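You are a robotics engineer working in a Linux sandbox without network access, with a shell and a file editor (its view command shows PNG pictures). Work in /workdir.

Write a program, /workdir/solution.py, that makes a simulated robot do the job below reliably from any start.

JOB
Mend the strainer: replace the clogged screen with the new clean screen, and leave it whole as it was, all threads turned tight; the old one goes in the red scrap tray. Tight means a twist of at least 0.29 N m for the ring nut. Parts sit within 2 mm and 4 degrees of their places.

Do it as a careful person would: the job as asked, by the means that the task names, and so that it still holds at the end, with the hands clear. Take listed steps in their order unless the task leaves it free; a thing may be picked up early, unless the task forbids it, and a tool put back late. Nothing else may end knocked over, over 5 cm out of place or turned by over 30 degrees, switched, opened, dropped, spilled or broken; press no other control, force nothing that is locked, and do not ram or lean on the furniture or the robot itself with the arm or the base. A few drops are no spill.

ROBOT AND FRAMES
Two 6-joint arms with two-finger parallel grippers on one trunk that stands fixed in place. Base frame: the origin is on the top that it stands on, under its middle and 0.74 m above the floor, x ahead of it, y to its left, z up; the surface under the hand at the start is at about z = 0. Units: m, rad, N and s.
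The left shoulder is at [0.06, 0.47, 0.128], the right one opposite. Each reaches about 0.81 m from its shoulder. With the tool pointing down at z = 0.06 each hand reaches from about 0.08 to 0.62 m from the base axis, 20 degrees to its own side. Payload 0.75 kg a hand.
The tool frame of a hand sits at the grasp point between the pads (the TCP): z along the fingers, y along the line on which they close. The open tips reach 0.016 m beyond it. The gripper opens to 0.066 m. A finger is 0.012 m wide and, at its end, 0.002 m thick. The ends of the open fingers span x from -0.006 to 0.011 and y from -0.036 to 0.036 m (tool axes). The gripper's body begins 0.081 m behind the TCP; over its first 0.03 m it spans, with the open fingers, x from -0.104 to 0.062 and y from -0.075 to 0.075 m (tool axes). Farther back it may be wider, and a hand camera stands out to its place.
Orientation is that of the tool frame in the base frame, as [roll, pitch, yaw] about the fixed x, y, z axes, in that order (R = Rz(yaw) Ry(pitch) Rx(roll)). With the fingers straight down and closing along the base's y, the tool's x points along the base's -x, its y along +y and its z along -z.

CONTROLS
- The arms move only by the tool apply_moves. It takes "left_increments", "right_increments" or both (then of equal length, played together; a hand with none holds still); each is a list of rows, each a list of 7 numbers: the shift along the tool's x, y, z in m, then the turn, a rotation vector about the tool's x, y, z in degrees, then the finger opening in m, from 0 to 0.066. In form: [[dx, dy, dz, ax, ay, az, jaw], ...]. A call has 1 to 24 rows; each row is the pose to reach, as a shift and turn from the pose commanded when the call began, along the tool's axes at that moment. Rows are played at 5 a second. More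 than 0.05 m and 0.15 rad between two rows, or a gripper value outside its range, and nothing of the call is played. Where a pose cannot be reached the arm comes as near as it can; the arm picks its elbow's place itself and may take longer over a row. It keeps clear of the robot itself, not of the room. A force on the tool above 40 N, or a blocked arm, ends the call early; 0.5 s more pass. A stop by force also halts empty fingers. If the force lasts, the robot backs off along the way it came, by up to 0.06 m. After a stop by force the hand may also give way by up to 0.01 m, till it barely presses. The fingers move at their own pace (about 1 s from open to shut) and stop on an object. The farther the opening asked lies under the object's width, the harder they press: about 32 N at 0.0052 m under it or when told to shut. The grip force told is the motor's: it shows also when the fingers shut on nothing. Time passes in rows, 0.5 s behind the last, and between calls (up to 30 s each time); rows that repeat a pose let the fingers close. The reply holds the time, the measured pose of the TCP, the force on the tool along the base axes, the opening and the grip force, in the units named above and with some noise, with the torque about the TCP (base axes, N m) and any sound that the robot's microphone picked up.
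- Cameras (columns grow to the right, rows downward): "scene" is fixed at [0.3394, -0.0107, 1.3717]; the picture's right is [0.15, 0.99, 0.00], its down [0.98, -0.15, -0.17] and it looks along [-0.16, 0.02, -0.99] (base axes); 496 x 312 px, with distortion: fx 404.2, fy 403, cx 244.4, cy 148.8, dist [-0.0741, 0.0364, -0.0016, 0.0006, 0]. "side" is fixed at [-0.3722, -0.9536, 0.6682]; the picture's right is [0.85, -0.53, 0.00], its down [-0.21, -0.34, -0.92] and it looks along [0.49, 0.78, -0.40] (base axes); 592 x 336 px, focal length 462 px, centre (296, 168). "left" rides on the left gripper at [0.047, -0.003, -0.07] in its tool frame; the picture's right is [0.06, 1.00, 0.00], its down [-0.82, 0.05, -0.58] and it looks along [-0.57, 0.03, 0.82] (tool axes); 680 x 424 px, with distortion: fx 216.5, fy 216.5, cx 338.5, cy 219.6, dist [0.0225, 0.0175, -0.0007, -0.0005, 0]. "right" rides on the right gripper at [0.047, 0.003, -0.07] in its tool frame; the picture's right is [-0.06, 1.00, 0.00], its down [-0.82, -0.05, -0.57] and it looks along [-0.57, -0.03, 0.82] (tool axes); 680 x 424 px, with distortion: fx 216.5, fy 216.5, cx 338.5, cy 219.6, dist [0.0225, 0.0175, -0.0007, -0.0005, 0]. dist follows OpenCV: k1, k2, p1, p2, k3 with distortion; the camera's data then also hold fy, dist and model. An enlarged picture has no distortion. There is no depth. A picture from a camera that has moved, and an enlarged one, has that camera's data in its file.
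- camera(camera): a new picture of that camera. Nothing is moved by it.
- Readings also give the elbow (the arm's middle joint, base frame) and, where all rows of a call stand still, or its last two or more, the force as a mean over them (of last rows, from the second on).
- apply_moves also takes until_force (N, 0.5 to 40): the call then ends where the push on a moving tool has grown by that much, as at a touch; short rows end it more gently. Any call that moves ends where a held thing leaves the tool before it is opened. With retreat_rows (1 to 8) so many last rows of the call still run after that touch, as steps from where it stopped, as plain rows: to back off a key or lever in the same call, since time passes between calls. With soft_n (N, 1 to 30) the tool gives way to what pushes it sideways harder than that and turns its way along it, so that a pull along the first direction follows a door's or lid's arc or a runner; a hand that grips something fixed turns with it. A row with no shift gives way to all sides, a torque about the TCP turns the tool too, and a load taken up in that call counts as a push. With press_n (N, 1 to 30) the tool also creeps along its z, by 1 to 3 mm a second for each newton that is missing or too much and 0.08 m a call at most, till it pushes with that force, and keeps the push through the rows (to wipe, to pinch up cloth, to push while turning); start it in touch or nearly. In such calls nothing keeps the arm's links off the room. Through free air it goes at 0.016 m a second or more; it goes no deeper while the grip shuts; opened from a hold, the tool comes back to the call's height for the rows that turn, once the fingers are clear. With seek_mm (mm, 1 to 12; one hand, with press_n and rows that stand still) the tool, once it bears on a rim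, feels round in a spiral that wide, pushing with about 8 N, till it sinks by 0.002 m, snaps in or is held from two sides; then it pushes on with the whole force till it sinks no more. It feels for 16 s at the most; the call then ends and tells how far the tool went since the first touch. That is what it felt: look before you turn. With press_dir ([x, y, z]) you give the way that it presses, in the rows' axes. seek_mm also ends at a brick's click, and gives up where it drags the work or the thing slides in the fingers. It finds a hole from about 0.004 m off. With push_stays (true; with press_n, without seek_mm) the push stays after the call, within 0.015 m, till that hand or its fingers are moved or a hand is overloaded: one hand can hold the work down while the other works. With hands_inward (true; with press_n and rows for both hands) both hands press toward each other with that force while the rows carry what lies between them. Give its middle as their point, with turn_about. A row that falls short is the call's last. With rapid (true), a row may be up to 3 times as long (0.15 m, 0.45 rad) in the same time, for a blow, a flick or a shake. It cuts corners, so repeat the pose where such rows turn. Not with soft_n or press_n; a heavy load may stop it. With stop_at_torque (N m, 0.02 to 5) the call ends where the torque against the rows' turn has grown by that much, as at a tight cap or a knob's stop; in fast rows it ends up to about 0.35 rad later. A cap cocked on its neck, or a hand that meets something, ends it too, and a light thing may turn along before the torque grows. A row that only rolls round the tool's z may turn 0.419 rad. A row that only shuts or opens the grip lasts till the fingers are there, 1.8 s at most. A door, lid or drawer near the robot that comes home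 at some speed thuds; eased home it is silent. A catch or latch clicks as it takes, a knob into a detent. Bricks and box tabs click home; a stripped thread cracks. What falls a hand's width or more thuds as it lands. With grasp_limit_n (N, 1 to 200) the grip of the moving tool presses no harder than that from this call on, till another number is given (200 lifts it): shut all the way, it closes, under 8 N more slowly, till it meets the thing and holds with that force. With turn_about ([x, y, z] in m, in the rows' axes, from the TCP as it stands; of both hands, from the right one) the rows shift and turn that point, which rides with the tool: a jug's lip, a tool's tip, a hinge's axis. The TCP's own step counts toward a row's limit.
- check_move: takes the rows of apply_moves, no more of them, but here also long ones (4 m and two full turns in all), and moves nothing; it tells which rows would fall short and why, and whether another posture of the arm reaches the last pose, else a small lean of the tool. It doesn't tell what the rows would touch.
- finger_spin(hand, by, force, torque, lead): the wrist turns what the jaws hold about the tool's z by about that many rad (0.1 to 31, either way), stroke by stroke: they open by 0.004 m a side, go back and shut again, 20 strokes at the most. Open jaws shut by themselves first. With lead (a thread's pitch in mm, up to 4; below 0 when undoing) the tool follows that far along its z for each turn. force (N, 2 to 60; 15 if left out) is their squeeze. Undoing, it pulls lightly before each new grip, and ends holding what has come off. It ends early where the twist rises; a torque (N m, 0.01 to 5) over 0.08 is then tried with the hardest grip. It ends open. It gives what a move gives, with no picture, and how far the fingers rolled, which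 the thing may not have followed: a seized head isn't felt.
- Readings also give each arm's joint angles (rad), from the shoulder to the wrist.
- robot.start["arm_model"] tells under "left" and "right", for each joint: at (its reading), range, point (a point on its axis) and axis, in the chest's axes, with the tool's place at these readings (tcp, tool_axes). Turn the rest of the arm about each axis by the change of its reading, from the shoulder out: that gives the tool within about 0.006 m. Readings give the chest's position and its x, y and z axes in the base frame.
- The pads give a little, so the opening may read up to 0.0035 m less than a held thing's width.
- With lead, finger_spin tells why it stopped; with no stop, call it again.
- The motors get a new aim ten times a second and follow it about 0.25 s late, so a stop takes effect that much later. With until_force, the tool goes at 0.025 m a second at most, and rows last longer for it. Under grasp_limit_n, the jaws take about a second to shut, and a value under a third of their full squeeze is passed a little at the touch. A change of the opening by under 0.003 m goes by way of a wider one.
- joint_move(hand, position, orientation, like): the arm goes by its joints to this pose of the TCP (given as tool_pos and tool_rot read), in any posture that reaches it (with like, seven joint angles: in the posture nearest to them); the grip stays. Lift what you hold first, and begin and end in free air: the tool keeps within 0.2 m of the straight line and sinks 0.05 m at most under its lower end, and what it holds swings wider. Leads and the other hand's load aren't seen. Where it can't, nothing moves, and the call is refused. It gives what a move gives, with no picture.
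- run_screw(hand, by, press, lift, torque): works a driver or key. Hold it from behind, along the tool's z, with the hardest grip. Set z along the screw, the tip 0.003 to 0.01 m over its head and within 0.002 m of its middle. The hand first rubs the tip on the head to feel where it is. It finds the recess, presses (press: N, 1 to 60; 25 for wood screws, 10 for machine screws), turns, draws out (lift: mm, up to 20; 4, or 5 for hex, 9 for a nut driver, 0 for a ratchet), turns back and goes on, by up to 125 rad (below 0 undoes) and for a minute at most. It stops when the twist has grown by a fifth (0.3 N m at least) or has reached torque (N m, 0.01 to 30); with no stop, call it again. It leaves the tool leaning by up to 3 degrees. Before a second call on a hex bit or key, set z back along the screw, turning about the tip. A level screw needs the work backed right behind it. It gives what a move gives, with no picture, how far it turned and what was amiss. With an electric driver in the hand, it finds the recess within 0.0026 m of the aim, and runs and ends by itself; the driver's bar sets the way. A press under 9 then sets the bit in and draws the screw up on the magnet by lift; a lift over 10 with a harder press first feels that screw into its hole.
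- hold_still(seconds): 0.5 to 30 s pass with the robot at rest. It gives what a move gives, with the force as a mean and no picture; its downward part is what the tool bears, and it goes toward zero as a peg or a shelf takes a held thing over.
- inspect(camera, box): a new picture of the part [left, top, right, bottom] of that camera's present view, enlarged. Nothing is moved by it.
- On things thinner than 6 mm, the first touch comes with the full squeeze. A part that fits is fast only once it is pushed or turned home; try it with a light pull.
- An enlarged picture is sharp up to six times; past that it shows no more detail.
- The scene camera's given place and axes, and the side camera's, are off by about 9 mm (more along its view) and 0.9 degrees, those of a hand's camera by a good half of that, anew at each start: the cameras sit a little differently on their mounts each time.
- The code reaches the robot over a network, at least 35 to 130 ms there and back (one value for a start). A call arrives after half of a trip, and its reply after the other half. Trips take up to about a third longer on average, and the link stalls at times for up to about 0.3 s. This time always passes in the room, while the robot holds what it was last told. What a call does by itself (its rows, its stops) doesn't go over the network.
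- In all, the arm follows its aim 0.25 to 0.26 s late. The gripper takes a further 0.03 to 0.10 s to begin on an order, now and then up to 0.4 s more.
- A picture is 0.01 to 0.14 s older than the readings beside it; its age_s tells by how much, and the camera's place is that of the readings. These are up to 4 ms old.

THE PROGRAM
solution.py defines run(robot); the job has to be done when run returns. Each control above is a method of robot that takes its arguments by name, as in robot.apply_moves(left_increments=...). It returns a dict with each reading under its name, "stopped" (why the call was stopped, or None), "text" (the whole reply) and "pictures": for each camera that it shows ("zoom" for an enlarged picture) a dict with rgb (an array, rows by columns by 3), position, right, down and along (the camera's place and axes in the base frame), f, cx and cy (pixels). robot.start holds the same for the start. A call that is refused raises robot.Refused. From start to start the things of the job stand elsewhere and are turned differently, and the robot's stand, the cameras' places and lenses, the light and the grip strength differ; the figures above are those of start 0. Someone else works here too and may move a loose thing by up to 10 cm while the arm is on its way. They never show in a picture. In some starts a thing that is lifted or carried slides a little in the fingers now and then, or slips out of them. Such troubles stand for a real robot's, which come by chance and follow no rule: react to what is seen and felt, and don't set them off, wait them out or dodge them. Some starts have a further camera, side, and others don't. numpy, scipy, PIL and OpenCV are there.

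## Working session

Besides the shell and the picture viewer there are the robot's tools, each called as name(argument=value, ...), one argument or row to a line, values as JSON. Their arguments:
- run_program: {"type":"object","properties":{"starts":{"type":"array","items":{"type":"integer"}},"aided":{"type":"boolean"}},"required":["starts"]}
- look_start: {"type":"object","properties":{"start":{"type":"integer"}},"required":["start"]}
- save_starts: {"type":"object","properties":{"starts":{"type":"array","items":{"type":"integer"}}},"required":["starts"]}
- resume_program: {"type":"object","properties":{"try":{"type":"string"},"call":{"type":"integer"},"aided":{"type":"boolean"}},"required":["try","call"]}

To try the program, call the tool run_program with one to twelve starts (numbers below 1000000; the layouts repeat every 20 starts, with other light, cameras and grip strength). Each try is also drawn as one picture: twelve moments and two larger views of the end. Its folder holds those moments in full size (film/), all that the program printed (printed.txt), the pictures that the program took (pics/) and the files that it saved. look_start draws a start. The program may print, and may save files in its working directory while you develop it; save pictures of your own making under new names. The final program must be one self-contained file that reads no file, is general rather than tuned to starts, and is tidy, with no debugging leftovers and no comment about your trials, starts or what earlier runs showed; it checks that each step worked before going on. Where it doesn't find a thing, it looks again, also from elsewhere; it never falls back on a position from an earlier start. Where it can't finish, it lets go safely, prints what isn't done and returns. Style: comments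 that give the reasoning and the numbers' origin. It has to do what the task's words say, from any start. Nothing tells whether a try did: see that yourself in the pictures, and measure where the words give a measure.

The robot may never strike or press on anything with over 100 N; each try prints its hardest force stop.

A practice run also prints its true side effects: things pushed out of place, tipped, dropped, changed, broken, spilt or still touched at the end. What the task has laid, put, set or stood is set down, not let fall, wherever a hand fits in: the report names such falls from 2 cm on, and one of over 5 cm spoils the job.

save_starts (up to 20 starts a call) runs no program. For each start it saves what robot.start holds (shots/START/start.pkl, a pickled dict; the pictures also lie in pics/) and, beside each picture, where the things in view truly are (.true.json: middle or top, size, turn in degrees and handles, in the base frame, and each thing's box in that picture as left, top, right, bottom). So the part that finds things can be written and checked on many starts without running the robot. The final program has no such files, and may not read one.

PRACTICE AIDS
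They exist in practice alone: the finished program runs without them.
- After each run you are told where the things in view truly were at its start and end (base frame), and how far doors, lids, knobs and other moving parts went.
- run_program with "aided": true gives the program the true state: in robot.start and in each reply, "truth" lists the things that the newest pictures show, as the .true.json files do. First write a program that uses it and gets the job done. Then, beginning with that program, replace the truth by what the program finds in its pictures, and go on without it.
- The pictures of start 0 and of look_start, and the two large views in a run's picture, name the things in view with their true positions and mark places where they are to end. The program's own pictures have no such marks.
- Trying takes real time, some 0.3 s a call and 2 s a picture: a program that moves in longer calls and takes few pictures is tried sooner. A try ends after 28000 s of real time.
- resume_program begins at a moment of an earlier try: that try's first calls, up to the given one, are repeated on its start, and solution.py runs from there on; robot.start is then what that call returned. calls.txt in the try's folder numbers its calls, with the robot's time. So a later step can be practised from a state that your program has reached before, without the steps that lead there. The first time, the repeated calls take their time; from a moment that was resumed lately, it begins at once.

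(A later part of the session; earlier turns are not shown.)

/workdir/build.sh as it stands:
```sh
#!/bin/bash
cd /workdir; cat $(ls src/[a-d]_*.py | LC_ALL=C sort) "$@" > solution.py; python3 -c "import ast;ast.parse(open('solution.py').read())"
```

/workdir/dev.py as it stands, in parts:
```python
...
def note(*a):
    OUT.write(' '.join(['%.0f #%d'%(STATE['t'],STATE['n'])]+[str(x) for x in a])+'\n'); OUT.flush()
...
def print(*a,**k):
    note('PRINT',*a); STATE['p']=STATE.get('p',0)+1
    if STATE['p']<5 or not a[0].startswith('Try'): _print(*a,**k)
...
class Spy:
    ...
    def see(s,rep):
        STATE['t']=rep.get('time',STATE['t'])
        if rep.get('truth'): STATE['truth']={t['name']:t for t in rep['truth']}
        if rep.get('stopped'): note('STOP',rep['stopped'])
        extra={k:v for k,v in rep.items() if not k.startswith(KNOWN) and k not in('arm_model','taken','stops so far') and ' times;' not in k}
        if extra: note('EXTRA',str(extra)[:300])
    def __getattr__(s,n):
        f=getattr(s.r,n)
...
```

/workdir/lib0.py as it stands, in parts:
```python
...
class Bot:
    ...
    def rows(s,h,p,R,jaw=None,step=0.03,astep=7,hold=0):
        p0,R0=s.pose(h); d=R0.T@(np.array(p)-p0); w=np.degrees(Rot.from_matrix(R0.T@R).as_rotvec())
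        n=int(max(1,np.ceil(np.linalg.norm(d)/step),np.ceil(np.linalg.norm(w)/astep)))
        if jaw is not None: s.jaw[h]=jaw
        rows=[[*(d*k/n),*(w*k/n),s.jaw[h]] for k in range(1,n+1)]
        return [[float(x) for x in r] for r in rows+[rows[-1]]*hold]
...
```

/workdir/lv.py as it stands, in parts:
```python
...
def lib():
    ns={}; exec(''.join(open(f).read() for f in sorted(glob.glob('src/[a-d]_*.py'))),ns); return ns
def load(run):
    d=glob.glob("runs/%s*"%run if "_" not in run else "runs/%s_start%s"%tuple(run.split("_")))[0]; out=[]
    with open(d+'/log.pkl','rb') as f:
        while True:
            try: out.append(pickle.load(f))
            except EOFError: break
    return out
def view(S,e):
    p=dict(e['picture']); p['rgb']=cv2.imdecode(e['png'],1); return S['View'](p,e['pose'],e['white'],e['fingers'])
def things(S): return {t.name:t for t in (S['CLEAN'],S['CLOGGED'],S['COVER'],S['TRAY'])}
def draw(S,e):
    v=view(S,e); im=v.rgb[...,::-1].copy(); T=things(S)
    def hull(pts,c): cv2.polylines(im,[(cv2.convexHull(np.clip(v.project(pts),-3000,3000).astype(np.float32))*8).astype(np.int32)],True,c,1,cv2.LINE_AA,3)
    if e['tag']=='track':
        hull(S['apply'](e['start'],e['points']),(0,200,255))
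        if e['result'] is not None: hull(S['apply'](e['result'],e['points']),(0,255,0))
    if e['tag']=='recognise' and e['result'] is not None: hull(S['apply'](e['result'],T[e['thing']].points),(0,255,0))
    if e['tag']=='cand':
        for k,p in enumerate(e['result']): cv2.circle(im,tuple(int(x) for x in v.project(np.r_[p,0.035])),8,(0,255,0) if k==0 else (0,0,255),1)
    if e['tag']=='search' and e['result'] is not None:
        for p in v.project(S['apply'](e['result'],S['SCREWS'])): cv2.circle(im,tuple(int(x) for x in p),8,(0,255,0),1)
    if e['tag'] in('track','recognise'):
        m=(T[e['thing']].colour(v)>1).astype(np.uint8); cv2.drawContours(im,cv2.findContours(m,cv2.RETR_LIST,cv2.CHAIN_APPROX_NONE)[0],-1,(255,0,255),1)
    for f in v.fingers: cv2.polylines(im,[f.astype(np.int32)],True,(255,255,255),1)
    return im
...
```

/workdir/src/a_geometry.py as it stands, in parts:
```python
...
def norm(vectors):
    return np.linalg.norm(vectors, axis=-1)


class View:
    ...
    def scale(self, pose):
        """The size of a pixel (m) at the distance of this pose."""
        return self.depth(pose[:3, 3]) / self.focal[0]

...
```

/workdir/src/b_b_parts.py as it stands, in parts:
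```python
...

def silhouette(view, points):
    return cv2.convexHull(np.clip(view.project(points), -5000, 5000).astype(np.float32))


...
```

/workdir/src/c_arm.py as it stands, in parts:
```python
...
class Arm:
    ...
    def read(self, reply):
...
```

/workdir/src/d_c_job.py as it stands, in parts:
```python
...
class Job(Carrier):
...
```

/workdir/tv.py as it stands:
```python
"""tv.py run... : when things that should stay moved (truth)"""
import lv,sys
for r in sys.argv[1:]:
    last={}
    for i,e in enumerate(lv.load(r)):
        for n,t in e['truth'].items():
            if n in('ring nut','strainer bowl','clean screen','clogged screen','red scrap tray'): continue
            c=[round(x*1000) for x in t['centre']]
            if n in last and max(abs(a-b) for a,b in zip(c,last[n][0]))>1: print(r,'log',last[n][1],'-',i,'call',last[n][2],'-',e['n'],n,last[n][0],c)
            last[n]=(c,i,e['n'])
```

```bash
cd /workdir && python3 - <<'E'
s=open('dev.py').read()
s=s.replace("        if rep.get('stopped'): note('STOP',rep['stopped'])\n","        if rep.get('stopped'): note('STOP',rep['stopped'])\n        if 'out of reach' in rep.get('text',''): note('STOP SHORT',[l for l in rep['text'].split('\\n') if 'out of reach' in l])\n")
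open('dev.py','w').write(s)
E
cat > plan.py <<'E'
PLAN={1:dict(scrap_clogged=('travel',.5),seat_clean=('lift',.9),put_cover_on=('lift',.9)),
7:dict(scrap_clogged=('travel',.15),seat_clean=('travel',.8)),
12:dict(scrap_clogged=('travel',.25),put_cover_on=('travel',.85)),
4:dict(scrap_clogged=('travel',.1),seat_clean=('travel',.2)),
8:dict(scrap_clogged=('lift',.6),seat_clean=('travel',.35),take_cover_off=('travel',.15)),
15:dict(scrap_clogged=('travel',.7),seat_clean=('travel',.95)),
17:dict(scrap_clogged=('travel',.2),seat_clean=('travel',.5),take_cover_off=('travel',.3)),
19:dict(scrap_clogged=('travel',.4),seat_clean=('travel',.3),put_cover_on=('travel',.6)),
}
def _skip(j): note('SKIP screw_on'); j.tight=True
Job.screw_on=_skip
E
./build.sh dev.py drop.py plan.py
cat > dr.py <<'E'
"""dr.py RUN: forced events, mishaps"""
import sys,glob
for d in sorted(glob.glob('runs/%s*'%sys.argv[1])):
    print('##',d[5:]); n=0
    for l in open(d+'/trace.txt'):
        if 'FORCED' in l or 'PRINT' in l or 'SHORT' in l or 'force on' in l:
            if 'left the tool' in l: continue
            n+=1
            if n<9 or 'Stopped' in l or 'Done' in l: print('  ',l.strip()[:130])
E
```

```text
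(no output)
```

run_program(
  starts=[1,7,12,4,8,15,17,19],
  aided=true,
)

```text
start 1: the program ran to its end; ended at 660 s after 375 calls; force stops 0; side effects: none; picture: runs/028_start1/film.png
truly, at the start (base frame, m): clean screen middle [0.11, -0.044, 0.028], turned 11.0 degrees; strainer bowl middle [0.2, 0.08, 0.071], turned -90.0 degrees; ring nut middle [0.2, 0.08, 0.046], turned -90.0 degrees; clogged screen middle [0.2, 0.08, 0.066], turned -90.0 degrees; red scrap tray top [0.141, -0.176, 0.004], turned -98.0 degrees; leaflet middle [0.395, 0.039, 0.133], turned -81.0 degrees; scrap tray middle [0.141, -0.176, 0.018], turned -98.0 degrees; descaler tub middle [0.585, -0.165, 0.048], turned -99.0 degrees; spring tub middle [0.51, -0.37, 0.03], turned -106.0 degrees; sealant bottle middle [0.445, 0.44, 0.051], turned -77.0 degrees; gaskets carton middle [0.605, -0.29, 0.025], turned -93.0 degrees; washer tub middle [0.495, -0.46, 0.022], turned -109.0 degrees; o-ring tub middle [0.44, 0.525, 0.028], turned -74.0 degrees
truly, at the end (base frame, m): clean screen middle [0.2, 0.08, 0.066], turned -140.0 degrees; strainer bowl middle [0.2, 0.079, 0.071], turned -89.0 degrees; ring nut middle [0.2, 0.08, 0.055], turned 178.0 degrees; clogged screen middle [0.142, -0.174, 0.02], turned -15.0 degrees; red scrap tray top [0.129, -0.173, 0.004], turned -94.0 degrees; scrap tray middle [0.129, -0.173, 0.018], turned -94.0 degrees; sealant bottle middle [0.445, 0.44, 0.051], turned -77.0 degrees; leaflet middle [0.395, 0.039, 0.133], turned -81.0 degrees; spring tub middle [0.51, -0.37, 0.03], turned -106.0 degrees; o-ring tub middle [0.44, 0.525, 0.028], turned -74.0 degrees; washer tub middle [0.495, -0.46, 0.022], turned -109.0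 degrees
Trying again: the right arm was stopped: the held thing left the tool.
Trying again: the left arm was stopped: the held thing left the tool.
Trying again: the left arm was stopped: the held thing left the tool.
Done: the clean screen is in, the nut is tight and the clogged screen is in the tray.

start 7: the program ran to its end; ended at 1109 s after 421 calls; force stops 2, the hardest at 42 N; side effects: st clogged was dropped, not set down; picture: runs/028_start7/film.png
truly, at the start (base frame, m): clean screen middle [0.15, -0.126, 0.028], turned -91.0 degrees; strainer bowl middle [0.2, 0.08, 0.071], turned -90.0 degrees; ring nut middle [0.2, 0.08, 0.046], turned -90.0 degrees; clogged screen middle [0.2, 0.08, 0.066], turned -90.0 degrees; red scrap tray top [0.35, -0.21, 0.004], turned -93.0 degrees; leaflet middle [0.413, 0.121, 0.133], turned -95.0 degrees; scrap tray middle [0.35, -0.21, 0.018], turned -93.0 degrees; descaler tub middle [0.585, -0.165, 0.048], turned -99.0 degrees; spring tub middle [0.51, -0.37, 0.03], turned -106.0 degrees; sealant bottle middle [0.445, 0.44, 0.051], turned -77.0 degrees; oil bottle middle [0.57, 0.395, 0.061], turned -79.0 degrees; gaskets carton middle [0.605, -0.29, 0.025], turned -93.0 degrees; washer tub middle [0.495, -0.46, 0.022], turned -109.0 degrees
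truly, at the end (base frame, m): clean screen middle [0.15, -0.126, 0.028], turned -91.0 degrees; strainer bowl middle [0.072, 0.167, 0.029], turned 76.0 degrees; ring nut middle [0.072, 0.168, 0.009], turned -18.0 degrees; clogged screen middle [0.288, 0.099, 0.016], turned -150.0 degrees; red scrap tray top [0.35, -0.21, 0.004], turned -93.0 degrees; scrap tray middle [0.35, -0.21, 0.018], turned -93.0 degrees; leaflet middle [0.413, 0.121, 0.133], turned -95.0 degrees; sealant bottle middle [0.445, 0.44, 0.051], turned -77.0 degrees; spring tub middle [0.51, -0.37, 0.03], turned -106.0 degrees; o-ring tub middle [0.44, 0.525, 0.028], turned -74.0 degrees; washer tub middle [0.495, -0.46, 0.022], turned -109.0 degrees
Trying again: the right arm was stopped: the held thing left the tool.
Trying again: the clogged screen is no longer where it was.
Trying again: the right arm was stopped: stopped in row 6 (right hand): the force on the tool passed its limit at 42 N (the readings are from after the stop); the commanded pose is now the measured one.
Trying again: the clogged screen is no longer where it was.
Stopped, as too many mishaps. Not done: the clogged screen is not in the tray; the clean screen is not known to be seated; the ring nut has not been tightened on it.

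start 12: the program ran to its end; ended at 658 s after 374 calls; force stops 0; side effects: none; picture: runs/028_start12/film.png
truly, at the start (base frame, m): clean screen middle [0.145, -0.005, 0.028], turned 131.0 degrees; strainer bowl middle [0.3, 0.08, 0.071], turned -90.0 degrees; ring nut middle [0.3, 0.08, 0.046], turned -90.0 degrees; clogged screen middle [0.3, 0.08, 0.066], turned -90.0 degrees; red scrap tray top [0.366, -0.151, 0.004], turned -121.0 degrees; scrap tray middle [0.366, -0.151, 0.018], turned -121.0 degrees; leaflet middle [0.596, 0.112, 0.133], turned -84.0 degrees; descaler tub middle [0.685, -0.165, 0.048], turned -99.0 degrees; sealant bottle middle [0.545, 0.44, 0.051], turned -77.0 degrees; spring tub middle [0.61, -0.37, 0.03], turned -106.0 degrees
truly, at the end (base frame, m): clean screen middle [0.3, 0.08, 0.066], turned 159.0 degrees; strainer bowl middle [0.3, 0.079, 0.071], turned 158.0 degrees; ring nut middle [0.3, 0.08, 0.055], turned 69.0 degrees; clogged screen middle [0.367, -0.151, 0.02], turned -29.0 degrees; red scrap tray top [0.366, -0.151, 0.004], turned -121.0 degrees; scrap tray middle [0.366, -0.151, 0.018], turned -121.0 degrees
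Trying again: the right arm was stopped: the held thing left the tool.
Trying again: the clogged screen is no longer where it was.
Trying again: the clean screen has moved.
Trying again: the left arm was stopped: the held thing left the tool.
Done: the clean screen is in, the nut is tight and the clogged screen is in the tray.

start 4: the program ran to its end; ended at 330 s after 186 calls; force stops 0; side effects: none; picture: runs/028_start4/film.png
truly, at the start (base frame, m): clean screen middle [0.155, -0.116, 0.028], turned 64.0 degrees; strainer bowl middle [0.2, 0.08, 0.071], turned -90.0 degrees; ring nut middle [0.2, 0.08, 0.046], turned -90.0 degrees; clogged screen middle [0.2, 0.08, 0.066], turned -90.0 degrees; red scrap tray top [0.35, -0.21, 0.004], turned -93.0 degrees; leaflet middle [0.483, 0.119, 0.133], turned -88.0 degrees; scrap tray middle [0.35, -0.21, 0.018], turned -93.0 degrees; descaler tub middle [0.585, -0.165, 0.048], turned -99.0 degrees; spring tub middle [0.51, -0.37, 0.03], turned -106.0 degrees; gaskets carton middle [0.605, -0.29, 0.025], turned -93.0 degrees; washer tub middle [0.495, -0.46, 0.022], turned -109.0 degrees; sealant bottle middle [0.445, 0.44, 0.051], turned -77.0 degrees; oil bottle middle [0.57, 0.395, 0.061], turned -79.0 degrees; hose tails carton middle [0.6, -0.44, 0.03], turned -86.0 degrees
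truly, at the end (base frame, m): clean screen middle [0.155, -0.116, 0.028], turned 64.0 degrees; strainer bowl middle [0.08, 0.179, 0.029], turned -105.0 degrees; ring nut middle [0.08, 0.18, 0.009], turned 164.0 degrees; clogged screen middle [0.361, 0.048, 0.016], turned -133.0 degrees; red scrap tray top [0.35, -0.21, 0.004], turned -93.0 degrees; scrap tray middle [0.35, -0.21, 0.018], turned -93.0 degrees; sealant bottle middle [0.445, 0.44, 0.051], turned -77.0 degrees; leaflet middle [0.483, 0.119, 0.133], turned -88.0 degrees; spring tub middle [0.51, -0.37, 0.03], turned -106.0 degrees; o-ring tub middle [0.44, 0.525, 0.028], turned -74.0 degrees; washer tub middle [0.495, -0.46, 0.022], turned -109.0 degrees
Trying again: the right arm was stopped: the held thing left the tool.
Stopped, as no arm can bring the clogged screen where it belongs. Not done: the clogged screen is not in the tray; the clean screen is not known to be seated; the ring nut has not been tightened on it.

start 8: the program ran to its end; ended at 887 s after 546 calls; force stops 0; side effects: none; picture: runs/028_start8/film.png
truly, at the start (base frame, m): clean screen middle [0.099, -0.02, 0.028], turned -94.0 degrees; strainer bowl middle [0.2, 0.08, 0.071], turned -90.0 degrees; ring nut middle [0.2, 0.08, 0.046], turned -90.0 degrees; clogged screen middle [0.2, 0.08, 0.066], turned -90.0 degrees; red scrap tray top [0.35, -0.21, 0.004], turned -93.0 degrees; leaflet middle [0.385, 0.178, 0.133], turned -98.0 degrees; scrap tray middle [0.35, -0.21, 0.018], turned -93.0 degrees; descaler tub middle [0.585, -0.165, 0.048], turned -99.0 degrees; sealant bottle middle [0.445, 0.44, 0.051], turned -77.0 degrees; spring tub middle [0.51, -0.37, 0.03], turned -106.0 degrees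; gaskets carton middle [0.605, -0.29, 0.025], turned -93.0 degrees; o-ring tub middle [0.44, 0.525, 0.028], turned -74.0 degrees; washer tub middle [0.495, -0.46, 0.022], turned -109.0 degrees
truly, at the end (base frame, m): clean screen middle [0.2, 0.08, 0.066], turned -108.0 degrees; strainer bowl middle [0.098, 0.184, 0.023], turned 51.0 degrees; ring nut middle [0.069, 0.132, 0.009], turned -66.0 degrees; clogged screen middle [0.351, -0.211, 0.032], turned 112.0 degrees; red scrap tray top [0.35, -0.21, 0.004], turned -93.0 degrees; leaflet middle [0.385, 0.178, 0.133], turned -98.0 degrees; scrap tray middle [0.35, -0.21, 0.018], turned -93.0 degrees; spring tub middle [0.51, -0.37, 0.03], turned -106.0 degrees; o-ring tub middle [0.44, 0.525, 0.028], turned -74.0 degrees; washer tub middle [0.495, -0.46, 0.022], turned -109.0 degrees
Trying again: the left arm was stopped: the held thing left the tool.
Trying again: the right arm was stopped: the held thing left the tool.
Trying again: the left arm was stopped: the held thing left the tool.
Trying again: the left arm was stopped: it would meet the robot itself.
Stopped, as too many mishaps. Not done: the clean screen is not known to be seated; the ring nut has not been tightened on it.

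start 15: the program ran to its end; ended at 582 s after 340 calls; force stops 0; side effects: none; picture: runs/028_start15/film.png
truly, at the start (base frame, m): clean screen middle [0.24, 0.136, 0.028], turned -107.0 degrees; strainer bowl middle [0.25, 0.03, 0.071], turned -90.0 degrees; ring nut middle [0.25, 0.03, 0.046], turned -90.0 degrees; clogged screen middle [0.25, 0.03, 0.066], turned -90.0 degrees; red scrap tray top [0.232, -0.119, 0.004], turned -169.0 degrees; leaflet middle [0.467, 0.043, 0.133], turned -92.0 degrees; scrap tray middle [0.232, -0.119, 0.018], turned -169.0 degrees; sealant bottle middle [0.495, 0.39, 0.051], turned -77.0 degrees; oil bottle middle [0.62, 0.345, 0.061], turned -79.0 degrees; o-ring tub middle [0.49, 0.475, 0.028], turned -74.0 degrees
truly, at the end (base frame, m): clean screen middle [0.25, 0.03, 0.066], turned -120.0 degrees; strainer bowl middle [0.25, 0.03, 0.071], turned 91.0 degrees; ring nut middle [0.25, 0.03, 0.055], turned -3.0 degrees; clogged screen middle [0.234, -0.12, 0.032], turned 53.0 degrees; red scrap tray top [0.232, -0.12, 0.004], turned -169.0 degrees; scrap tray middle [0.232, -0.12, 0.018], turned -169.0 degrees; sealant bottle middle [0.495, 0.39, 0.051], turned -77.0 degrees; leaflet middle [0.475, 0.04, 0.133], turned -94.0 degrees; o-ring tub middle [0.49, 0.475, 0.028], turned -74.0 degrees
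Trying again: the right arm was stopped: the held thing left the tool.
Trying again: the left arm was stopped: the held thing left the tool.
Done: the clean screen is in, the nut is tight and the clogged screen is in the tray.

start 17: the program ran to its end; ended at 695 s after 416 calls; force stops 0; side effects: none; picture: runs/028_start17/film.png
truly, at the start (base frame, m): clean screen middle [0.214, 0.049, 0.028], turned -105.0 degrees; strainer bowl middle [0.3, 0.08, 0.071], turned -90.0 degrees; ring nut middle [0.3, 0.08, 0.046], turned -90.0 degrees; clogged screen middle [0.3, 0.08, 0.066], turned -90.0 degrees; red scrap tray top [0.356, -0.083, 0.004], turned 58.0 degrees; scrap tray middle [0.356, -0.083, 0.018], turned 58.0 degrees; leaflet middle [0.571, 0.12, 0.133], turned -91.0 degrees; sealant bottle middle [0.545, 0.44, 0.051], turned -77.0 degrees
truly, at the end (base frame, m): clean screen middle [0.3, 0.079, 0.066], turned -128.0 degrees; strainer bowl middle [0.089, 0.265, 0.026], turned 102.0 degrees; ring nut middle [0.105, 0.268, 0.029], turned 88.0 degrees; clogged screen middle [0.357, -0.077, 0.032], turned -105.0 degrees; red scrap tray top [0.356, -0.083, 0.004], turned 58.0 degrees; scrap tray middle [0.356, -0.083, 0.018], turned 58.0 degrees
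Trying again: the left arm was stopped: the held thing left the tool.
Trying again: the right arm was stopped: the held thing left the tool.
Trying again: the left arm was stopped: the held thing left the tool.
Trying again: the bowl with its nut is no longer where it was.
Stopped, as the bowl with its nut is nowhere to be seen. Not done: the clean screen is not known to be seated; the ring nut has not been tightened on it.

start 19: the program ran to its end; ended at 889 s after 514 calls; force stops 4, the hardest at 42 N; side effects: none; picture: runs/028_start19/film.png
truly, at the start (base frame, m): clean screen middle [0.211, -0.177, 0.028], turned -130.0 degrees; strainer bowl middle [0.3, 0.08, 0.071], turned -90.0 degrees; ring nut middle [0.3, 0.08, 0.046], turned -90.0 degrees; clogged screen middle [0.3, 0.08, 0.066], turned -90.0 degrees; red scrap tray top [0.45, -0.21, 0.004], turned -93.0 degrees; scrap tray middle [0.45, -0.21, 0.018], turned -93.0 degrees; leaflet middle [0.594, 0.128, 0.133], turned -91.0 degrees; spring tub middle [0.61, -0.37, 0.03], turned -106.0 degrees; descaler tub middle [0.685, -0.165, 0.048], turned -99.0 degrees; sealant bottle middle [0.545, 0.44, 0.051], turned -77.0 degrees
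truly, at the end (base frame, m): clean screen middle [0.3, 0.08, 0.066], turned 44.0 degrees; strainer bowl middle [0.3, 0.08, 0.071], turned -115.0 degrees; ring nut middle [0.3, 0.08, 0.055], turned 155.0 degrees; clogged screen middle [0.451, -0.209, 0.032], turned 14.0 degrees; red scrap tray top [0.45, -0.21, 0.004], turned -93.0 degrees; scrap tray middle [0.45, -0.21, 0.018], turned -93.0 degrees
Trying again: the right arm was stopped: the held thing left the tool.
Trying again: the fingers did not close on the clogged screen.
Trying again: the fingers did not close on the clogged screen.
Trying again: the right arm was stopped: stopped in row 3 (right hand): the force on the tool passed its limit at 40 N (the readings are from after the stop); the commanded pose is now the measured one.
Done: the clean screen is in, the nut is tight and the clogged screen is in the tray.
```

```bash
cd /workdir; python3 tv.py 028_15 | head; awk '/FORCED scrap/{p=1} p' runs/028_start7/trace.txt | grep -v "lag \|==" | cut -c1-170 | head -44; echo; awk '/FORCED scrap/{p=1} p' runs/028_start19/trace.txt | grep -v "lag \|==\|scrap t" | cut -c1-150 | head -50
```

```text
028_15 log 49 - 50 call 184 - 186 leaflet [467, 43, 133] [475, 40, 133]
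317 #166 FORCED scrap_clogged travel 0.15
322 #168 PRINT Trying again: the right arm was stopped: the held thing left the tool.
328 #173 jaw right [240.9 -35.8 211. ] yaw 31 pitch 10 w 66.2 0.0
333 #174 travel right [ 348.7 -213.2  150. ] yaw 2 pitch 0 miss [-0.9  1.4 -4.4]
333 #175 [49] track scrap t d [ 0.8  0.4 -1.9] [-0.   0.1 -0.2] at [ 349.4 -212.8   12.2] bad 0.01 true [ 350. -210.   18.] 0
333 #176 [50] cand clogged [[148.0, -120.0], [194.0, 145.0], [194.0, 19.0]] true [288.  99.  16.] 90
333 #177 [51] recog clogged NONE bad 1.00 true [288.  99.  16.] 90
339 #178 travel right [ 200. -300.  300.] yaw -0 pitch 0 miss [ 2.6  2.7 -1.1]
344 #179 travel left [194.4 145.  150. ] yaw -68 pitch 0 miss [-0.4 -0.8  3.7]
344 #180    sight 8 [ 0.2  0.5 -0.1] [ 0.3 -0.1 -0.1] 
344 #180 [52] track clogged NONE bad 0.83 true [288.  99.  16.] 90
344 #180 [53] recog clogged NONE bad 0.69 true [288.  99.  16.] 90
344 #180 [54] recog clogged [208.1 136.5 -31.7] 9 bad 0.42 true [288.  99.  16.] 90
356 #181 travel left [200. 300. 300.] yaw -0 pitch 0 miss [ 2.1 -1.8 -0.9]
362 #183 travel right [207.2 136.9  34.2] yaw 75 pitch 20 miss [-0.3 -0.9  7.3]
362 #184    sight 3 [-0.3  0.1  0.3] [-0.  -0.2 -0.3] 
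362 #184 [55] track clogged NONE bad 1.00 true [288.  99.  16.] 90
362 #184 [56] recog clogged NONE bad 9.00 true [288.  99.  16.] 90
362 #184 PRINT Trying again: the clogged screen is no longer where it was.
371 #190 STOP stopped in row 6 (right hand): the force on the tool passed its limit at 42 N (the readings are from after the stop); the commanded pose is now the measured
371 #190 PRINT Trying again: the right arm was stopped: stopped in row 6 (right hand): the force on the tool passed its limit at 42 N (the readings are from after the sto
386 #197 travel right [ 349.4 -212.8  150. ] yaw 2 pitch 0 miss [ 0.7  0.  -0.1]
386 #198 [57] track scrap t d [ 1.7  0.9 -1.2] [-0.   0.1  0.3] at [ 351.1 -211.9   11. ] bad 0.01 true [ 350. -210.   18.] 0
386 #199 [58] cand clogged [[148.0, -120.0], [194.0, 145.0], [194.0, 19.0]] true [288.  99.  16.] 90
386 #200 [59] recog clogged NONE bad 1.00 true [288.  99.  16.] 90
392 #201 travel right [ 200. -300.  300.] yaw -0 pitch 0 miss [ 2.4  2.1 -1.6]
397 #202 travel left [194.4 145.  150. ] yaw -68 pitch 0 miss [ 0.  -1.3  3.7]
397 #203    sight 8 [-0.4  0.2  0.1] [0.1 0.1 0. ] 
397 #203 [60] track clogged NONE bad 0.83 true [288.  99.  16.] 90
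397 #203 [61] recog clogged NONE bad 0.67 true [288.  99.  16.] 90
397 #203 [62] recog clogged [207.3 134.7 -21.4] 18 bad 0.46 true [288.  99.  16.] 90
408 #204 travel left [200. 300. 300.] yaw -0 pitch 0 miss [-0.5 -1.6 -0.7]
419 #206 travel right [206.3 136.1  44. ] yaw -120 pitch 30 miss [ 1.3  2.  11.6]
419 #207    sight 4 [0.1 0.9 0.3] [0.6 0.3 0.5] 
419 #207 [63] track clogged NONE bad 0.75 true [288.  99.  16.] 90
419 #207 [64] recog clogged NONE bad 0.64 true [288.  99.  16.] 90
419 #207 PRINT Trying again: the clogged screen is no longer where it was.
441 #214 travel right [ 351.1 -211.9  150. ] yaw 2 pitch 0 miss [ 1.2  0.5 -2.1]
441 #215 [65] track scrap t d [-2.7 -2.1  2.2] [-0.1 -0.1 -0.5] at [ 348.4 -214.    13.3] bad 0.02 true [ 350. -210.   18.] 0
441 #216 [66] cand clogged [[148.0, -120.0], [194.0, 145.0], [194.0, 19.0]] true [288.  99.  16.] 90
441 #217 [67] recog clogged NONE bad 1.00 true [288.  99.  16.] 90
447 #218 travel right [ 200. -300.  300.] yaw -0 pitch 0 miss [ 2.6  1.8 -2.2]
452 #219 travel left [194.4 145.  150. ] yaw -68 pitch 0 miss [-0.4 -0.3  0.3]
452 #220    sight 8 [ 0.  -0.3 -0. ] [ 0.  0. -0.] 

317 #168 FORCED scrap_clogged travel 0.4
322 #169 EXTRA {'heard': 'thud'}
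324 #170 PRINT Trying again: the right arm was stopped: the held thing left the tool.
331 #175 jaw right [ 441. -122.  214.] yaw -71 pitch 41 w 65.8 0.1
335 #176 travel right [ 460.6 -205.7  150. ] yaw 33 pitch 0 miss [0.8 0.7 0.3]
335 #178 [46] cand clogged [[218.0, -185.0], [374.0, 88.0], [299.0, 19.0]] true [372.  84.  16.] 90
335 #179 [47] recog clogged NONE bad 1.00 true [372.  84.  16.] 90
335 #180 [48] recog clogged [382.   87.3  15.3] 90 bad 0.05 true [372.  84.  16.] 90
350 #182 travel right [382.   87.3  80.3] yaw 102 pitch 50 miss [-3.8 -0.3 -6.4]
350 #183 [49] track clogged d [-1.4  0.9 -0.3] [-0.1 -0.   2.8] at [380.6  88.3  15. ] bad 0.05 true [372.  84.  16.] 90
353 #185    settle [-0.6  0.5  1.6]
353 #186 [50] track clogged d [-1.8  1.2 -0.3] [-0.5 -0.1 -2.7] at [378.8  89.5  14.7] bad 0.17 true [372.  84.  16.] 90
359 #190    settle [-1.2 -1.2 -5.1]
359 #191 [51] track clogged d [ 0.2  0.4 -0.2] [-0.1 -0.  -1. ] at [379.   89.9  14.6] bad 0.03 true [372.  84.  16.] 90
364 #195    settle [-1.3 -0.7 -5.2]
365 #196 STOP stopped in row 1 (right hand): the force on the tool passed its limit at 40 N (the readings are from after the stop); the commanded pose
365 #196 jaw right [376.1  90.3  17.2] yaw 101 pitch 50 w 37.0 0.1
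365 #196 PRINT Trying again: the fingers did not close on the clogged screen.
372 #201 jaw right [386.2  87.8  19.8] yaw 100 pitch 50 w 64.8 0.0
385 #204 travel right [ 458.9 -206.3  150. ] yaw 33 pitch 0 miss [ 1.7  2.1 -3.7]
385 #206 [53] cand clogged [[218.0, -185.0], [369.0, 85.0], [299.0, 19.0]] true [369.  82.  16.] 90
385 #207 [54] recog clogged NONE bad 1.00 true [369.  82.  16.] 90
385 #208 [55] recog clogged [378.   84.7  15.4] 90 bad 0.04 true [369.  82.  16.] 90
400 #210 travel right [378.   84.7  80.4] yaw 105 pitch 50 miss [-1.4 -1.   3.8]
400 #211 [56] track clogged d [-2.6  1.8 -1.1] [-0.2 -0.  -0.1] at [375.4  86.5  14.3] bad 0.04 true [369.  82.  16.] 90
403 #213    settle [-1.5 -0.1 -0.3]
403 #214 [57] track clogged d [-0.1  0.8  0.1] [-0.7 -0.2 -0.8] at [375.4  87.3  14.4] bad 0.10 true [369.  82.  16.] 90
409 #218    settle [-1.7 -1.  -5.8]
409 #219 [58] track clogged d [-0.2  0.   0.2] [-0.1 -0.   0.3] at [375.2  87.3  14.7] bad 0.02 true [369.  82.  16.] 90
414 #223    settle [-1.9 -1.2 -5.3]
415 #224 STOP stopped in row 1 (right hand): the force on the tool passed its limit at 42 N (the readings are from after the stop); the commanded pose
415 #224 jaw right [369.3  87.8  25.1] yaw 106 pitch 50 w 45.4 0.0
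415 #224 PRINT Trying again: the fingers did not close on the clogged screen.
422 #229 jaw right [373.1  85.8  24.9] yaw 105 pitch 50 w 65.5 0.1
435 #232 travel right [ 459.2 -205.9  150. ] yaw 33 pitch 0 miss [ 1.6  2.  -2. ]
435 #234 [60] cand clogged [[217.0, -184.0], [363.0, 84.0], [299.0, 19.0]] true [362.  80.  15.] 90
435 #235 [61] recog clogged NONE bad 1.00 true [362.  80.  15.] 90
442 #236 travel right [ 200. -300.  300.] yaw -0 pitch 0 miss [ 3.9  1.5 -1. ]
446 #237 travel left [362.8  84.2 150. ] yaw -52 pitch 0 miss [-1.8 -2.6  7.2]
446 #238    sight 5 [ 1.   1.  -0.7] [ 0.3 -0.2  0.1] 
446 #238 [62] track clogged NONE bad 1.00 true [362.  80.  15.] 90
446 #238 [63] recog clogged [369.6  84.   11.7] 90 bad 0.08 true [362.  80.  15.] 90
452 #239 travel left [200. 300. 300.] yaw -0 pitch 0 miss [ 1.  -1.4 -3.3]
459 #241 travel right [369.6  84.   76.7] yaw 105 pitch 50 miss [-1.7  2.5 13.8]
459 #242 [64] track clogged d [-0.7  2.   1.5] [-0.2 -0.1  0.1] at [368.9  86.   13.2] bad 0.16 true [362.  80.  15.] 90
466 #247    settle [-2.8  1.   1.8]
466 #248 [65] track clogged d [-0.  -0.1  0.6] [-0.6 -0.2 -0.6] at [368.9  85.9  13.8] bad 0.12 true [362.  80.  15.] 90
472 #252    settle [-4.6  1.4 -5.9]
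472 #253 [66] track clogged d [-0.3 -0.2  0. ] [-0.3 -0.1  0.2] at [368.6  85.7  13.8] bad 0.04 true [362.  80.  15.] 90
477 #257 STOP stopped in row 3 (right hand): the force on the tool passed its limit at 40 N (the readings are from after the stop); the commanded pose
```

```bash
cd /workdir && python3 lv.py 028_7 3 520 50 52 54 028_19:51 028_15:49 028_15:50; awk '/FORCED scrap/{p=1} p' runs/028_start15/trace.txt | grep -v "lag \|==" | cut -c1-170 | sed -n 1,22p
```

```text
304 #166 FORCED scrap_clogged travel 0.7
310 #167 EXTRA {'heard': 'thud'}
311 #168 PRINT Trying again: the right arm was stopped: the held thing left the tool.
319 #173 jaw right [249.3 -61.3 218.2] yaw 137 pitch 3 w 65.7 0.1
323 #174 travel right [ 237.8 -115.8  150. ] yaw 63 pitch 0 miss [-0.4  1.9 -7.2]
323 #175 [44] track scrap t d [ 0.7 -0.7 -0.4] [ 0.  -0.   0.1] at [ 238.5 -116.5   14.8] bad 0.01 true [ 232. -120.   18.] 0
323 #176 [45] cand clogged [[227.0, 172.0], [338.0, 158.0], [252.0, 96.0]] true [341. 156.  16.] 90
323 #177 [46] recog clogged NONE bad 1.00 true [341. 156.  16.] 90
323 #178 [47] recog clogged [345.4 158.6  14.9] 90 bad 0.49 true [341. 156.  16.] 90
331 #179 travel right [ 200. -300.  300.] yaw -0 pitch 0 miss [ 2.   2.4 -3.1]
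339 #181 travel left [345.4 158.6  79.9] yaw -94 pitch 50 miss [1.8 0.6 6.1]
339 #182 [48] track clogged d [-1.3  0.7 -0.8] [ 0.1 -0.   0.8] at [344.2 159.3  14.1] bad 0.01 true [341. 156.  16.] 90
341 #183    settle [-0.7  0.9 -2.6]
341 #184 [49] track clogged d [-0.7  0.7  0.8] [ 0.4 -0.   0.3] at [343.5 160.   14.9] bad 0.02 true [341. 156.  16.] 90
343 #185    settle [-0.1  0.6  0.6]
343 #186 [50] track clogged d [ 0.3 -0.1  0.1] [0. 0. 1.] at [343.8 159.9  15.1] bad 0.01 true [341. 156.  16.] 90
343 #186    settle [0.2 0.4 0.8]
345 #187 jaw left [343.7 159.6  19.4] yaw -93 pitch 50 w 30.1 31.1
348 #189 [51] hold clogged d [-0.5  0.2 -0.1] [ 0.1 -0.   0.1] at [3.  0.2 2.5] bad 0.01 true [341. 156.  52.] 90
359 #191 travel left [ 235.2 -114.3   92. ] yaw 150 pitch 39 miss [-1.8 -0.7  5.8]
359 #192 [52] hold clogged d [-0.4  0.1 -0.4] [0.  0.  0.1] at [3.2 0.1 2.2] bad 0.01 true [ 234. -118.   87.] 179
359 #193 [53] overlap 0.96 [ 238.5 -116.5   14.8] true [ 232. -120.   18.] 0
```

View /workdir/v/m.png

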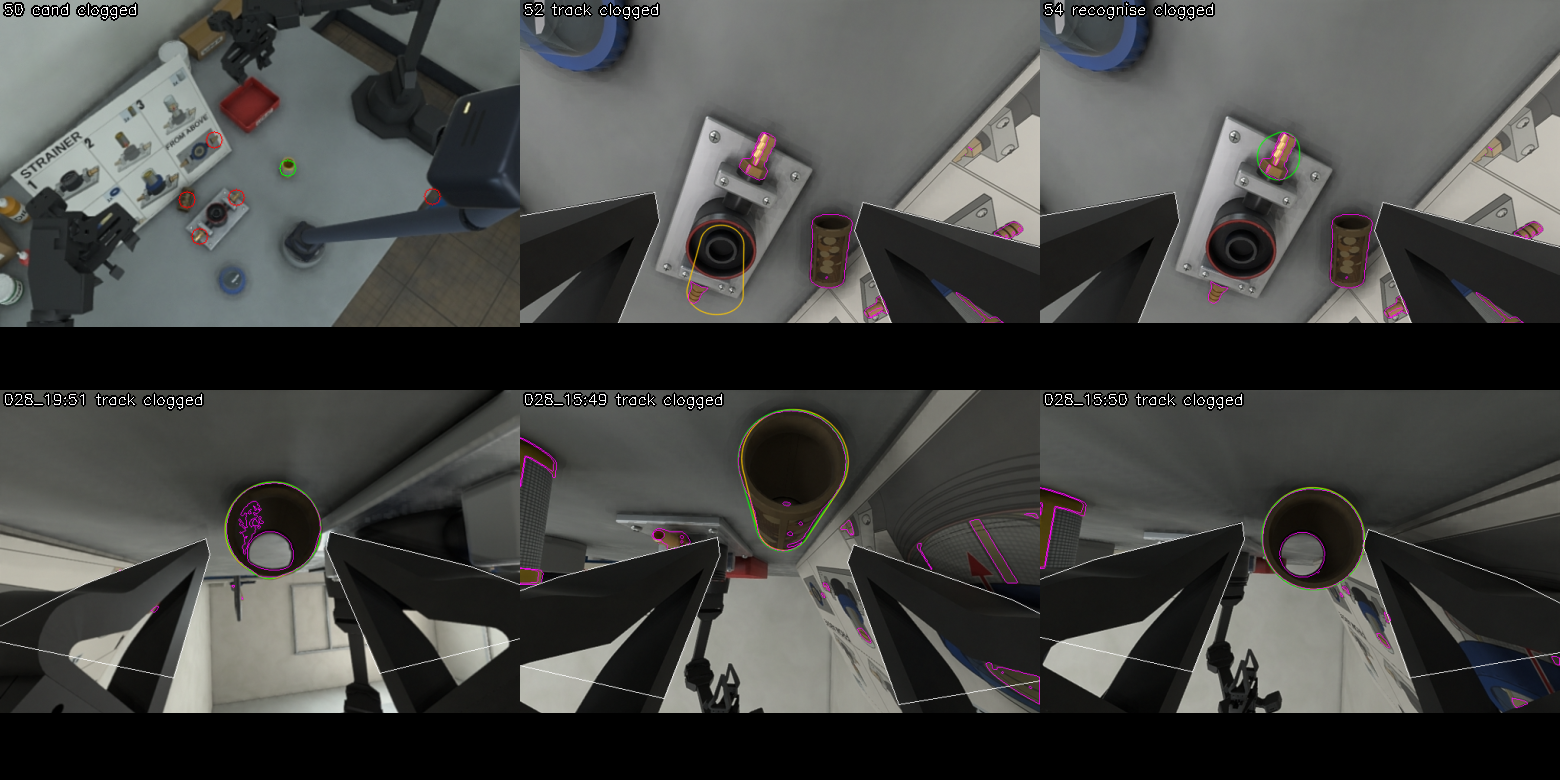

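```bash
cd /workdir && cat > t17.py <<'E'
import lv,glob,numpy as np,cv2,sys
S=lv.lib(); T=lv.things(S); rows=[]
for d in sorted(glob.glob('runs/02[124-68]_*')):
    r=d[5:].replace('start','')
    try: L=lv.load(r)
    except Exception as e: continue
    for i,e in enumerate(L):
        if e['tag'] in('track','recognise') and e['thing']=='clogged screen' and e['result'] is not None:
            if r=='026_12' and e.get('pivot') is not None: continue
            v=lv.view(S,e); p=e['result']
            m=np.zeros(v.rgb.shape[:2],np.uint8); cv2.fillConvexPoly(m,S['silhouette'](v,S['apply'](p,T[e['thing']].points)).astype(np.int32),1)
            for f in v.fingers: cv2.fillConvexPoly(m,f.astype(np.int32),0)
            m=m>0
            if m.sum()<20: continue
            l,red,blue=v.tints; y=S['yellow'](v); b=S['brown'](v)
            who='hand'
            if e.get('pivot') is None:
                c={n:np.linalg.norm(np.array(e['truth'][n]['centre'])-p[:3,3]) for n in('clean screen','clogged screen') if n in e['truth']}
                who=min(c,key=c.get)[:5] if c and min(c.values())<.03 else 'other'
            rows.append((r,i,who,'far' if v.scale(p)*v.focal[0]>.6 else 'near',(b[m]>1).mean(),((b>1)&(y<1))[m].mean(),(blue[m]<-.7).mean(),np.percentile(l[m],90),np.percentile((l-blue)[m],90)))
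for key in sorted({r[2:4] for r in rows}):
    a=np.array([r[4:] for r in rows if r[2:4]==key]); print(key,len(a)); print(np.percentile(a,[0,2,50,98,100],axis=0).T.round(2))
print([(r[0],r[1],round(r[4],2)) for r in rows if r[2] in('hand','clogg') and r[4]<.7])
E
python3 t17.py
```

```text
('clean', 'far') 15
[[ 0.29  0.29  0.29  0.42  0.44]
 [ 0.17  0.18  0.22  0.27  0.28]
 [ 0.32  0.32  0.32  0.4   0.42]
 [-0.12 -0.08  0.09  0.09  0.09]
 [ 0.94  0.95  1.03  1.03  1.03]]
('clean', 'near') 6
[[ 0.09  0.09  0.13  0.35  0.36]
 [ 0.06  0.06  0.08  0.19  0.19]
 [ 0.52  0.52  0.57  0.68  0.68]
 [-0.22 -0.21 -0.02  0.12  0.13]
 [ 0.78  0.78  1.01  1.15  1.15]]
('clogg', 'far') 11
[[ 0.76  0.77  0.9   0.96  0.97]
 [ 0.76  0.77  0.9   0.96  0.97]
 [ 0.    0.    0.    0.    0.  ]
 [-0.63 -0.61 -0.44 -0.36 -0.36]
 [-0.29 -0.28 -0.13 -0.09 -0.08]]
('clogg', 'near') 295
[[ 0.5   0.53  0.89  0.96  0.98]
 [ 0.5   0.53  0.89  0.96  0.98]
 [ 0.    0.    0.    0.    0.  ]
 [-1.07 -0.9  -0.61 -0.27  0.06]
 [-0.77 -0.6  -0.33 -0.01  0.07]]
('hand', 'near') 199
[[ 0.6   0.67  0.96  0.99  0.99]
 [ 0.6   0.67  0.96  0.99  0.99]
 [ 0.    0.    0.    0.    0.  ]
 [-1.02 -0.98 -0.74 -0.42  0.11]
 [-0.7  -0.66 -0.43 -0.15  0.12]]
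('other', 'near') 15
[[ 0.24  0.28  0.42  0.48  0.5 ]
 [ 0.24  0.28  0.42  0.48  0.5 ]
 [ 0.    0.    0.    0.02  0.03]
 [-0.15 -0.1   0.11  0.37  0.43]
 [ 0.27  0.29  0.42  0.51  0.53]]
[('021_12', 49, np.float64(0.56)), ('021_12', 78, np.float64(0.56)), ('021_14', 70, np.float64(0.54)), ('021_14', 101, np.float64(0.52)), ('021_15', 48, np.float64(0.54)), ('021_15', 86, np.float64(0.54)), ('021_16', 45, np.float64(0.55)), ('021_16', 74, np.float64(0.54)), ('021_17', 50, np.float64(0.51)), ('021_17', 79, np.float64(0.5)), ('021_3', 52, np.float64(0.62)), ('021_3', 82, np.float64(0.62)), ('022_18', 46, np.float64(0.54)), ('022_18', 74, np.float64(0.53)), ('022_19', 39, np.float64(0.68)), ('022_19', 40, np.float64(0.67)), ('022_19', 42, np.float64(0.65)), ('022_19', 43, np.float64(0.67)), ('022_19', 45, np.float64(0.6)), ('022_19', 91, np.float64(0.59)), ('022_20', 45, np.float64(0.64)), ('022_20', 77, np.float64(0.64)), ('022_21', 36, np.float64(0.69)), ('022_21', 40, np.float64(0.69)), ('022_21', 42, np.float64(0.65)), ('022_21', 43, np.float64(0.68)), ('022_21', 45, np.float64(0.57)), ('022_21', 74, np.float64(0.56)), ('022_22', 45, np.float64(0.6)), ('022_22', 81, np.float64(0.58)), ('022_23', 45, np.float64(0.6)), ('022_23', 74, np.float64(0.58)), ('022_24', 45, np.float64(0.62)), ('022_25', 40, np.float64(0.7)), ('022_25', 42, np.float64(0.68)), ('022_25', 45, np.float64(0.63)), ('022_25', 80, np.float64(0.62)), ('022_26', 46, np.float64(0.61)), ('022_26', 75, np.float64(0.6)), ('022_27', 45, np.float64(0.57)), ('022_27', 76, np.float64(0.57)), ('022_28', 53, np.float64(0.56)), ('022_29', 46, np.float64(0.6)), ('022_29', 75, np.float64(0.6)), ('024_24', 46, np.float64(0.63)), ('024_24', 84, np.float64(0.63)), ('024_25', 41, np.float64(0.69)), ('024_25', 43, np.float64(0.68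)), ('024_25', 46, np.float64(0.62)), ('024_25', 76, np.float64(0.66)), ('024_28', 50, np.float64(0.57)), ('024_28', 80, np.float64(0.56)), ('024_30', 52, np.float64(0.58)), ('024_30', 141, np.float64(0.56)), ('024_31', 48, np.float64(0.57)), ('024_31', 77, np.float64(0.56)), ('024_32', 40, np.float64(0.69)), ('024_32', 43, np.float64(0.69)), ('024_32', 44, np.float64(0.7)), ('024_32', 46, np.float64(0.63)), ('024_32', 47, np.float64(0.68)), ('024_32', 49, np.float64(0.53)), ('024_32', 83, np.float64(0.52)), ('024_37', 48, np.float64(0.59)), ('024_37', 79, np.float64(0.57)), ('024_38', 39, np.float64(0.66)), ('024_38', 40, np.float64(0.69)), ('024_38', 48, np.float64(0.58)), ('024_38', 79, np.float64(0.58)), ('025_30', 52, np.float64(0.57)), ('025_30', 86, np.float64(0.57)), ('025_33', 46, np.float64(0.58)), ('025_33', 75, np.float64(0.55)), ('025_34', 55, np.float64(0.6)), ('025_34', 88, np.float64(0.6)), ('025_35', 47, np.float64(0.58)), ('025_35', 77, np.float64(0.58)), ('025_36', 46, np.float64(0.57)), ('025_36', 73, np.float64(0.57)), ('025_37', 48, np.float64(0.59)), ('025_37', 77, np.float64(0.56)), ('026_0', 60, np.float64(0.58)), ('026_0', 103, np.float64(0.57)), ('026_12', 39, np.float64(0.68)), ('026_2', 47, np.float64(0.57)), ('026_2', 92, np.float64(0.57)), ('026_3', 58, np.float64(0.62)), ('026_3', 94, np.float64(0.62)), ('026_7', 62, np.float64(0.61)), ('028_12', 39, np.float64(0.69)), ('028_12', 42, np.float64(0.7)), ('028_15', 54, np.float64(0.69)), ('028_15', 55, np.float64(0.6)), ('028_15', 57, np.float64(0.54)), ('028_15', 83, np.float64(0.55)), ('028_17', 42, np.float64(0.64)), ('028_17', 43, np.float64(0.67)), ('028_17', 45, np.float64(0.69)), ('028_17', 64, np.float64(0.53)), ('028_19', 39, np.float64(0.7)), ('028_19', 42, np.float64(0.68)), ('028_19',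 43, np.float64(0.69)), ('028_19', 44, np.float64(0.69)), ('028_19', 84, np.float64(0.58)), ('028_19', 119, np.float64(0.58)), ('028_8', 62, np.float64(0.6))]
```

```bash
cd /workdir && python3 - <<'E'
s=open('t17.py').read()
s=s.replace("            for f in v.fingers:","            o=S['silhouette'](v,S['apply'](p,T[e['thing']].points)).astype(np.int32); cv2.polylines(m,[o],True,1,int(np.clip(.005/v.scale(p),1,1000)))\n            for f in []:")
s=s.replace("(b[m]>1).mean(),((b>1)&(y<1))[m].mean(),(blue[m]<-.7).mean(),np.percentile(l[m],90),np.percentile((l-blue)[m],90)","*[((l-blue>t)&(blue<-u)&(red<-blue))[m].mean() for t,u in((.0,.2),(.1,.2),(.2,.2),(.1,.3),(0,.35))]")
s=s.replace(".round(2))\nprint([",".round(3))\n#print([")
open('t18.py','w').write(s)
E
python3 t18.py
```

```text
('clean', 'far') 15
[[0.332 0.335 0.356 0.357 0.358]
 [0.301 0.305 0.335 0.336 0.336]
 [0.269 0.275 0.313 0.315 0.315]
 [0.295 0.298 0.322 0.323 0.323]
 [0.315 0.317 0.326 0.327 0.327]]
('clean', 'near') 6
[[0.305 0.306 0.391 0.572 0.576]
 [0.287 0.287 0.361 0.534 0.538]
 [0.267 0.268 0.33  0.5   0.505]
 [0.282 0.283 0.355 0.524 0.529]
 [0.289 0.29  0.372 0.551 0.556]]
('clogg', 'far') 11
[[0.    0.    0.006 0.038 0.038]
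 [0.    0.    0.    0.    0.   ]
 [0.    0.    0.    0.    0.   ]
 [0.    0.    0.    0.    0.   ]
 [0.    0.    0.    0.    0.   ]]
('clogg', 'near') 295
[[0.    0.    0.    0.035 0.186]
 [0.    0.    0.    0.009 0.068]
 [0.    0.    0.    0.007 0.013]
 [0.    0.    0.    0.008 0.025]
 [0.    0.    0.    0.008 0.02 ]]
('hand', 'near') 199
[[0.    0.    0.    0.012 0.039]
 [0.    0.    0.    0.005 0.019]
 [0.    0.    0.    0.004 0.004]
 [0.    0.    0.    0.005 0.006]
 [0.    0.    0.    0.006 0.02 ]]
('other', 'near') 15
[[0.061 0.114 0.277 0.31  0.313]
 [0.036 0.085 0.238 0.27  0.273]
 [0.03  0.058 0.198 0.236 0.24 ]
 [0.031 0.082 0.238 0.267 0.269]
 [0.048 0.103 0.259 0.281 0.282]]
```

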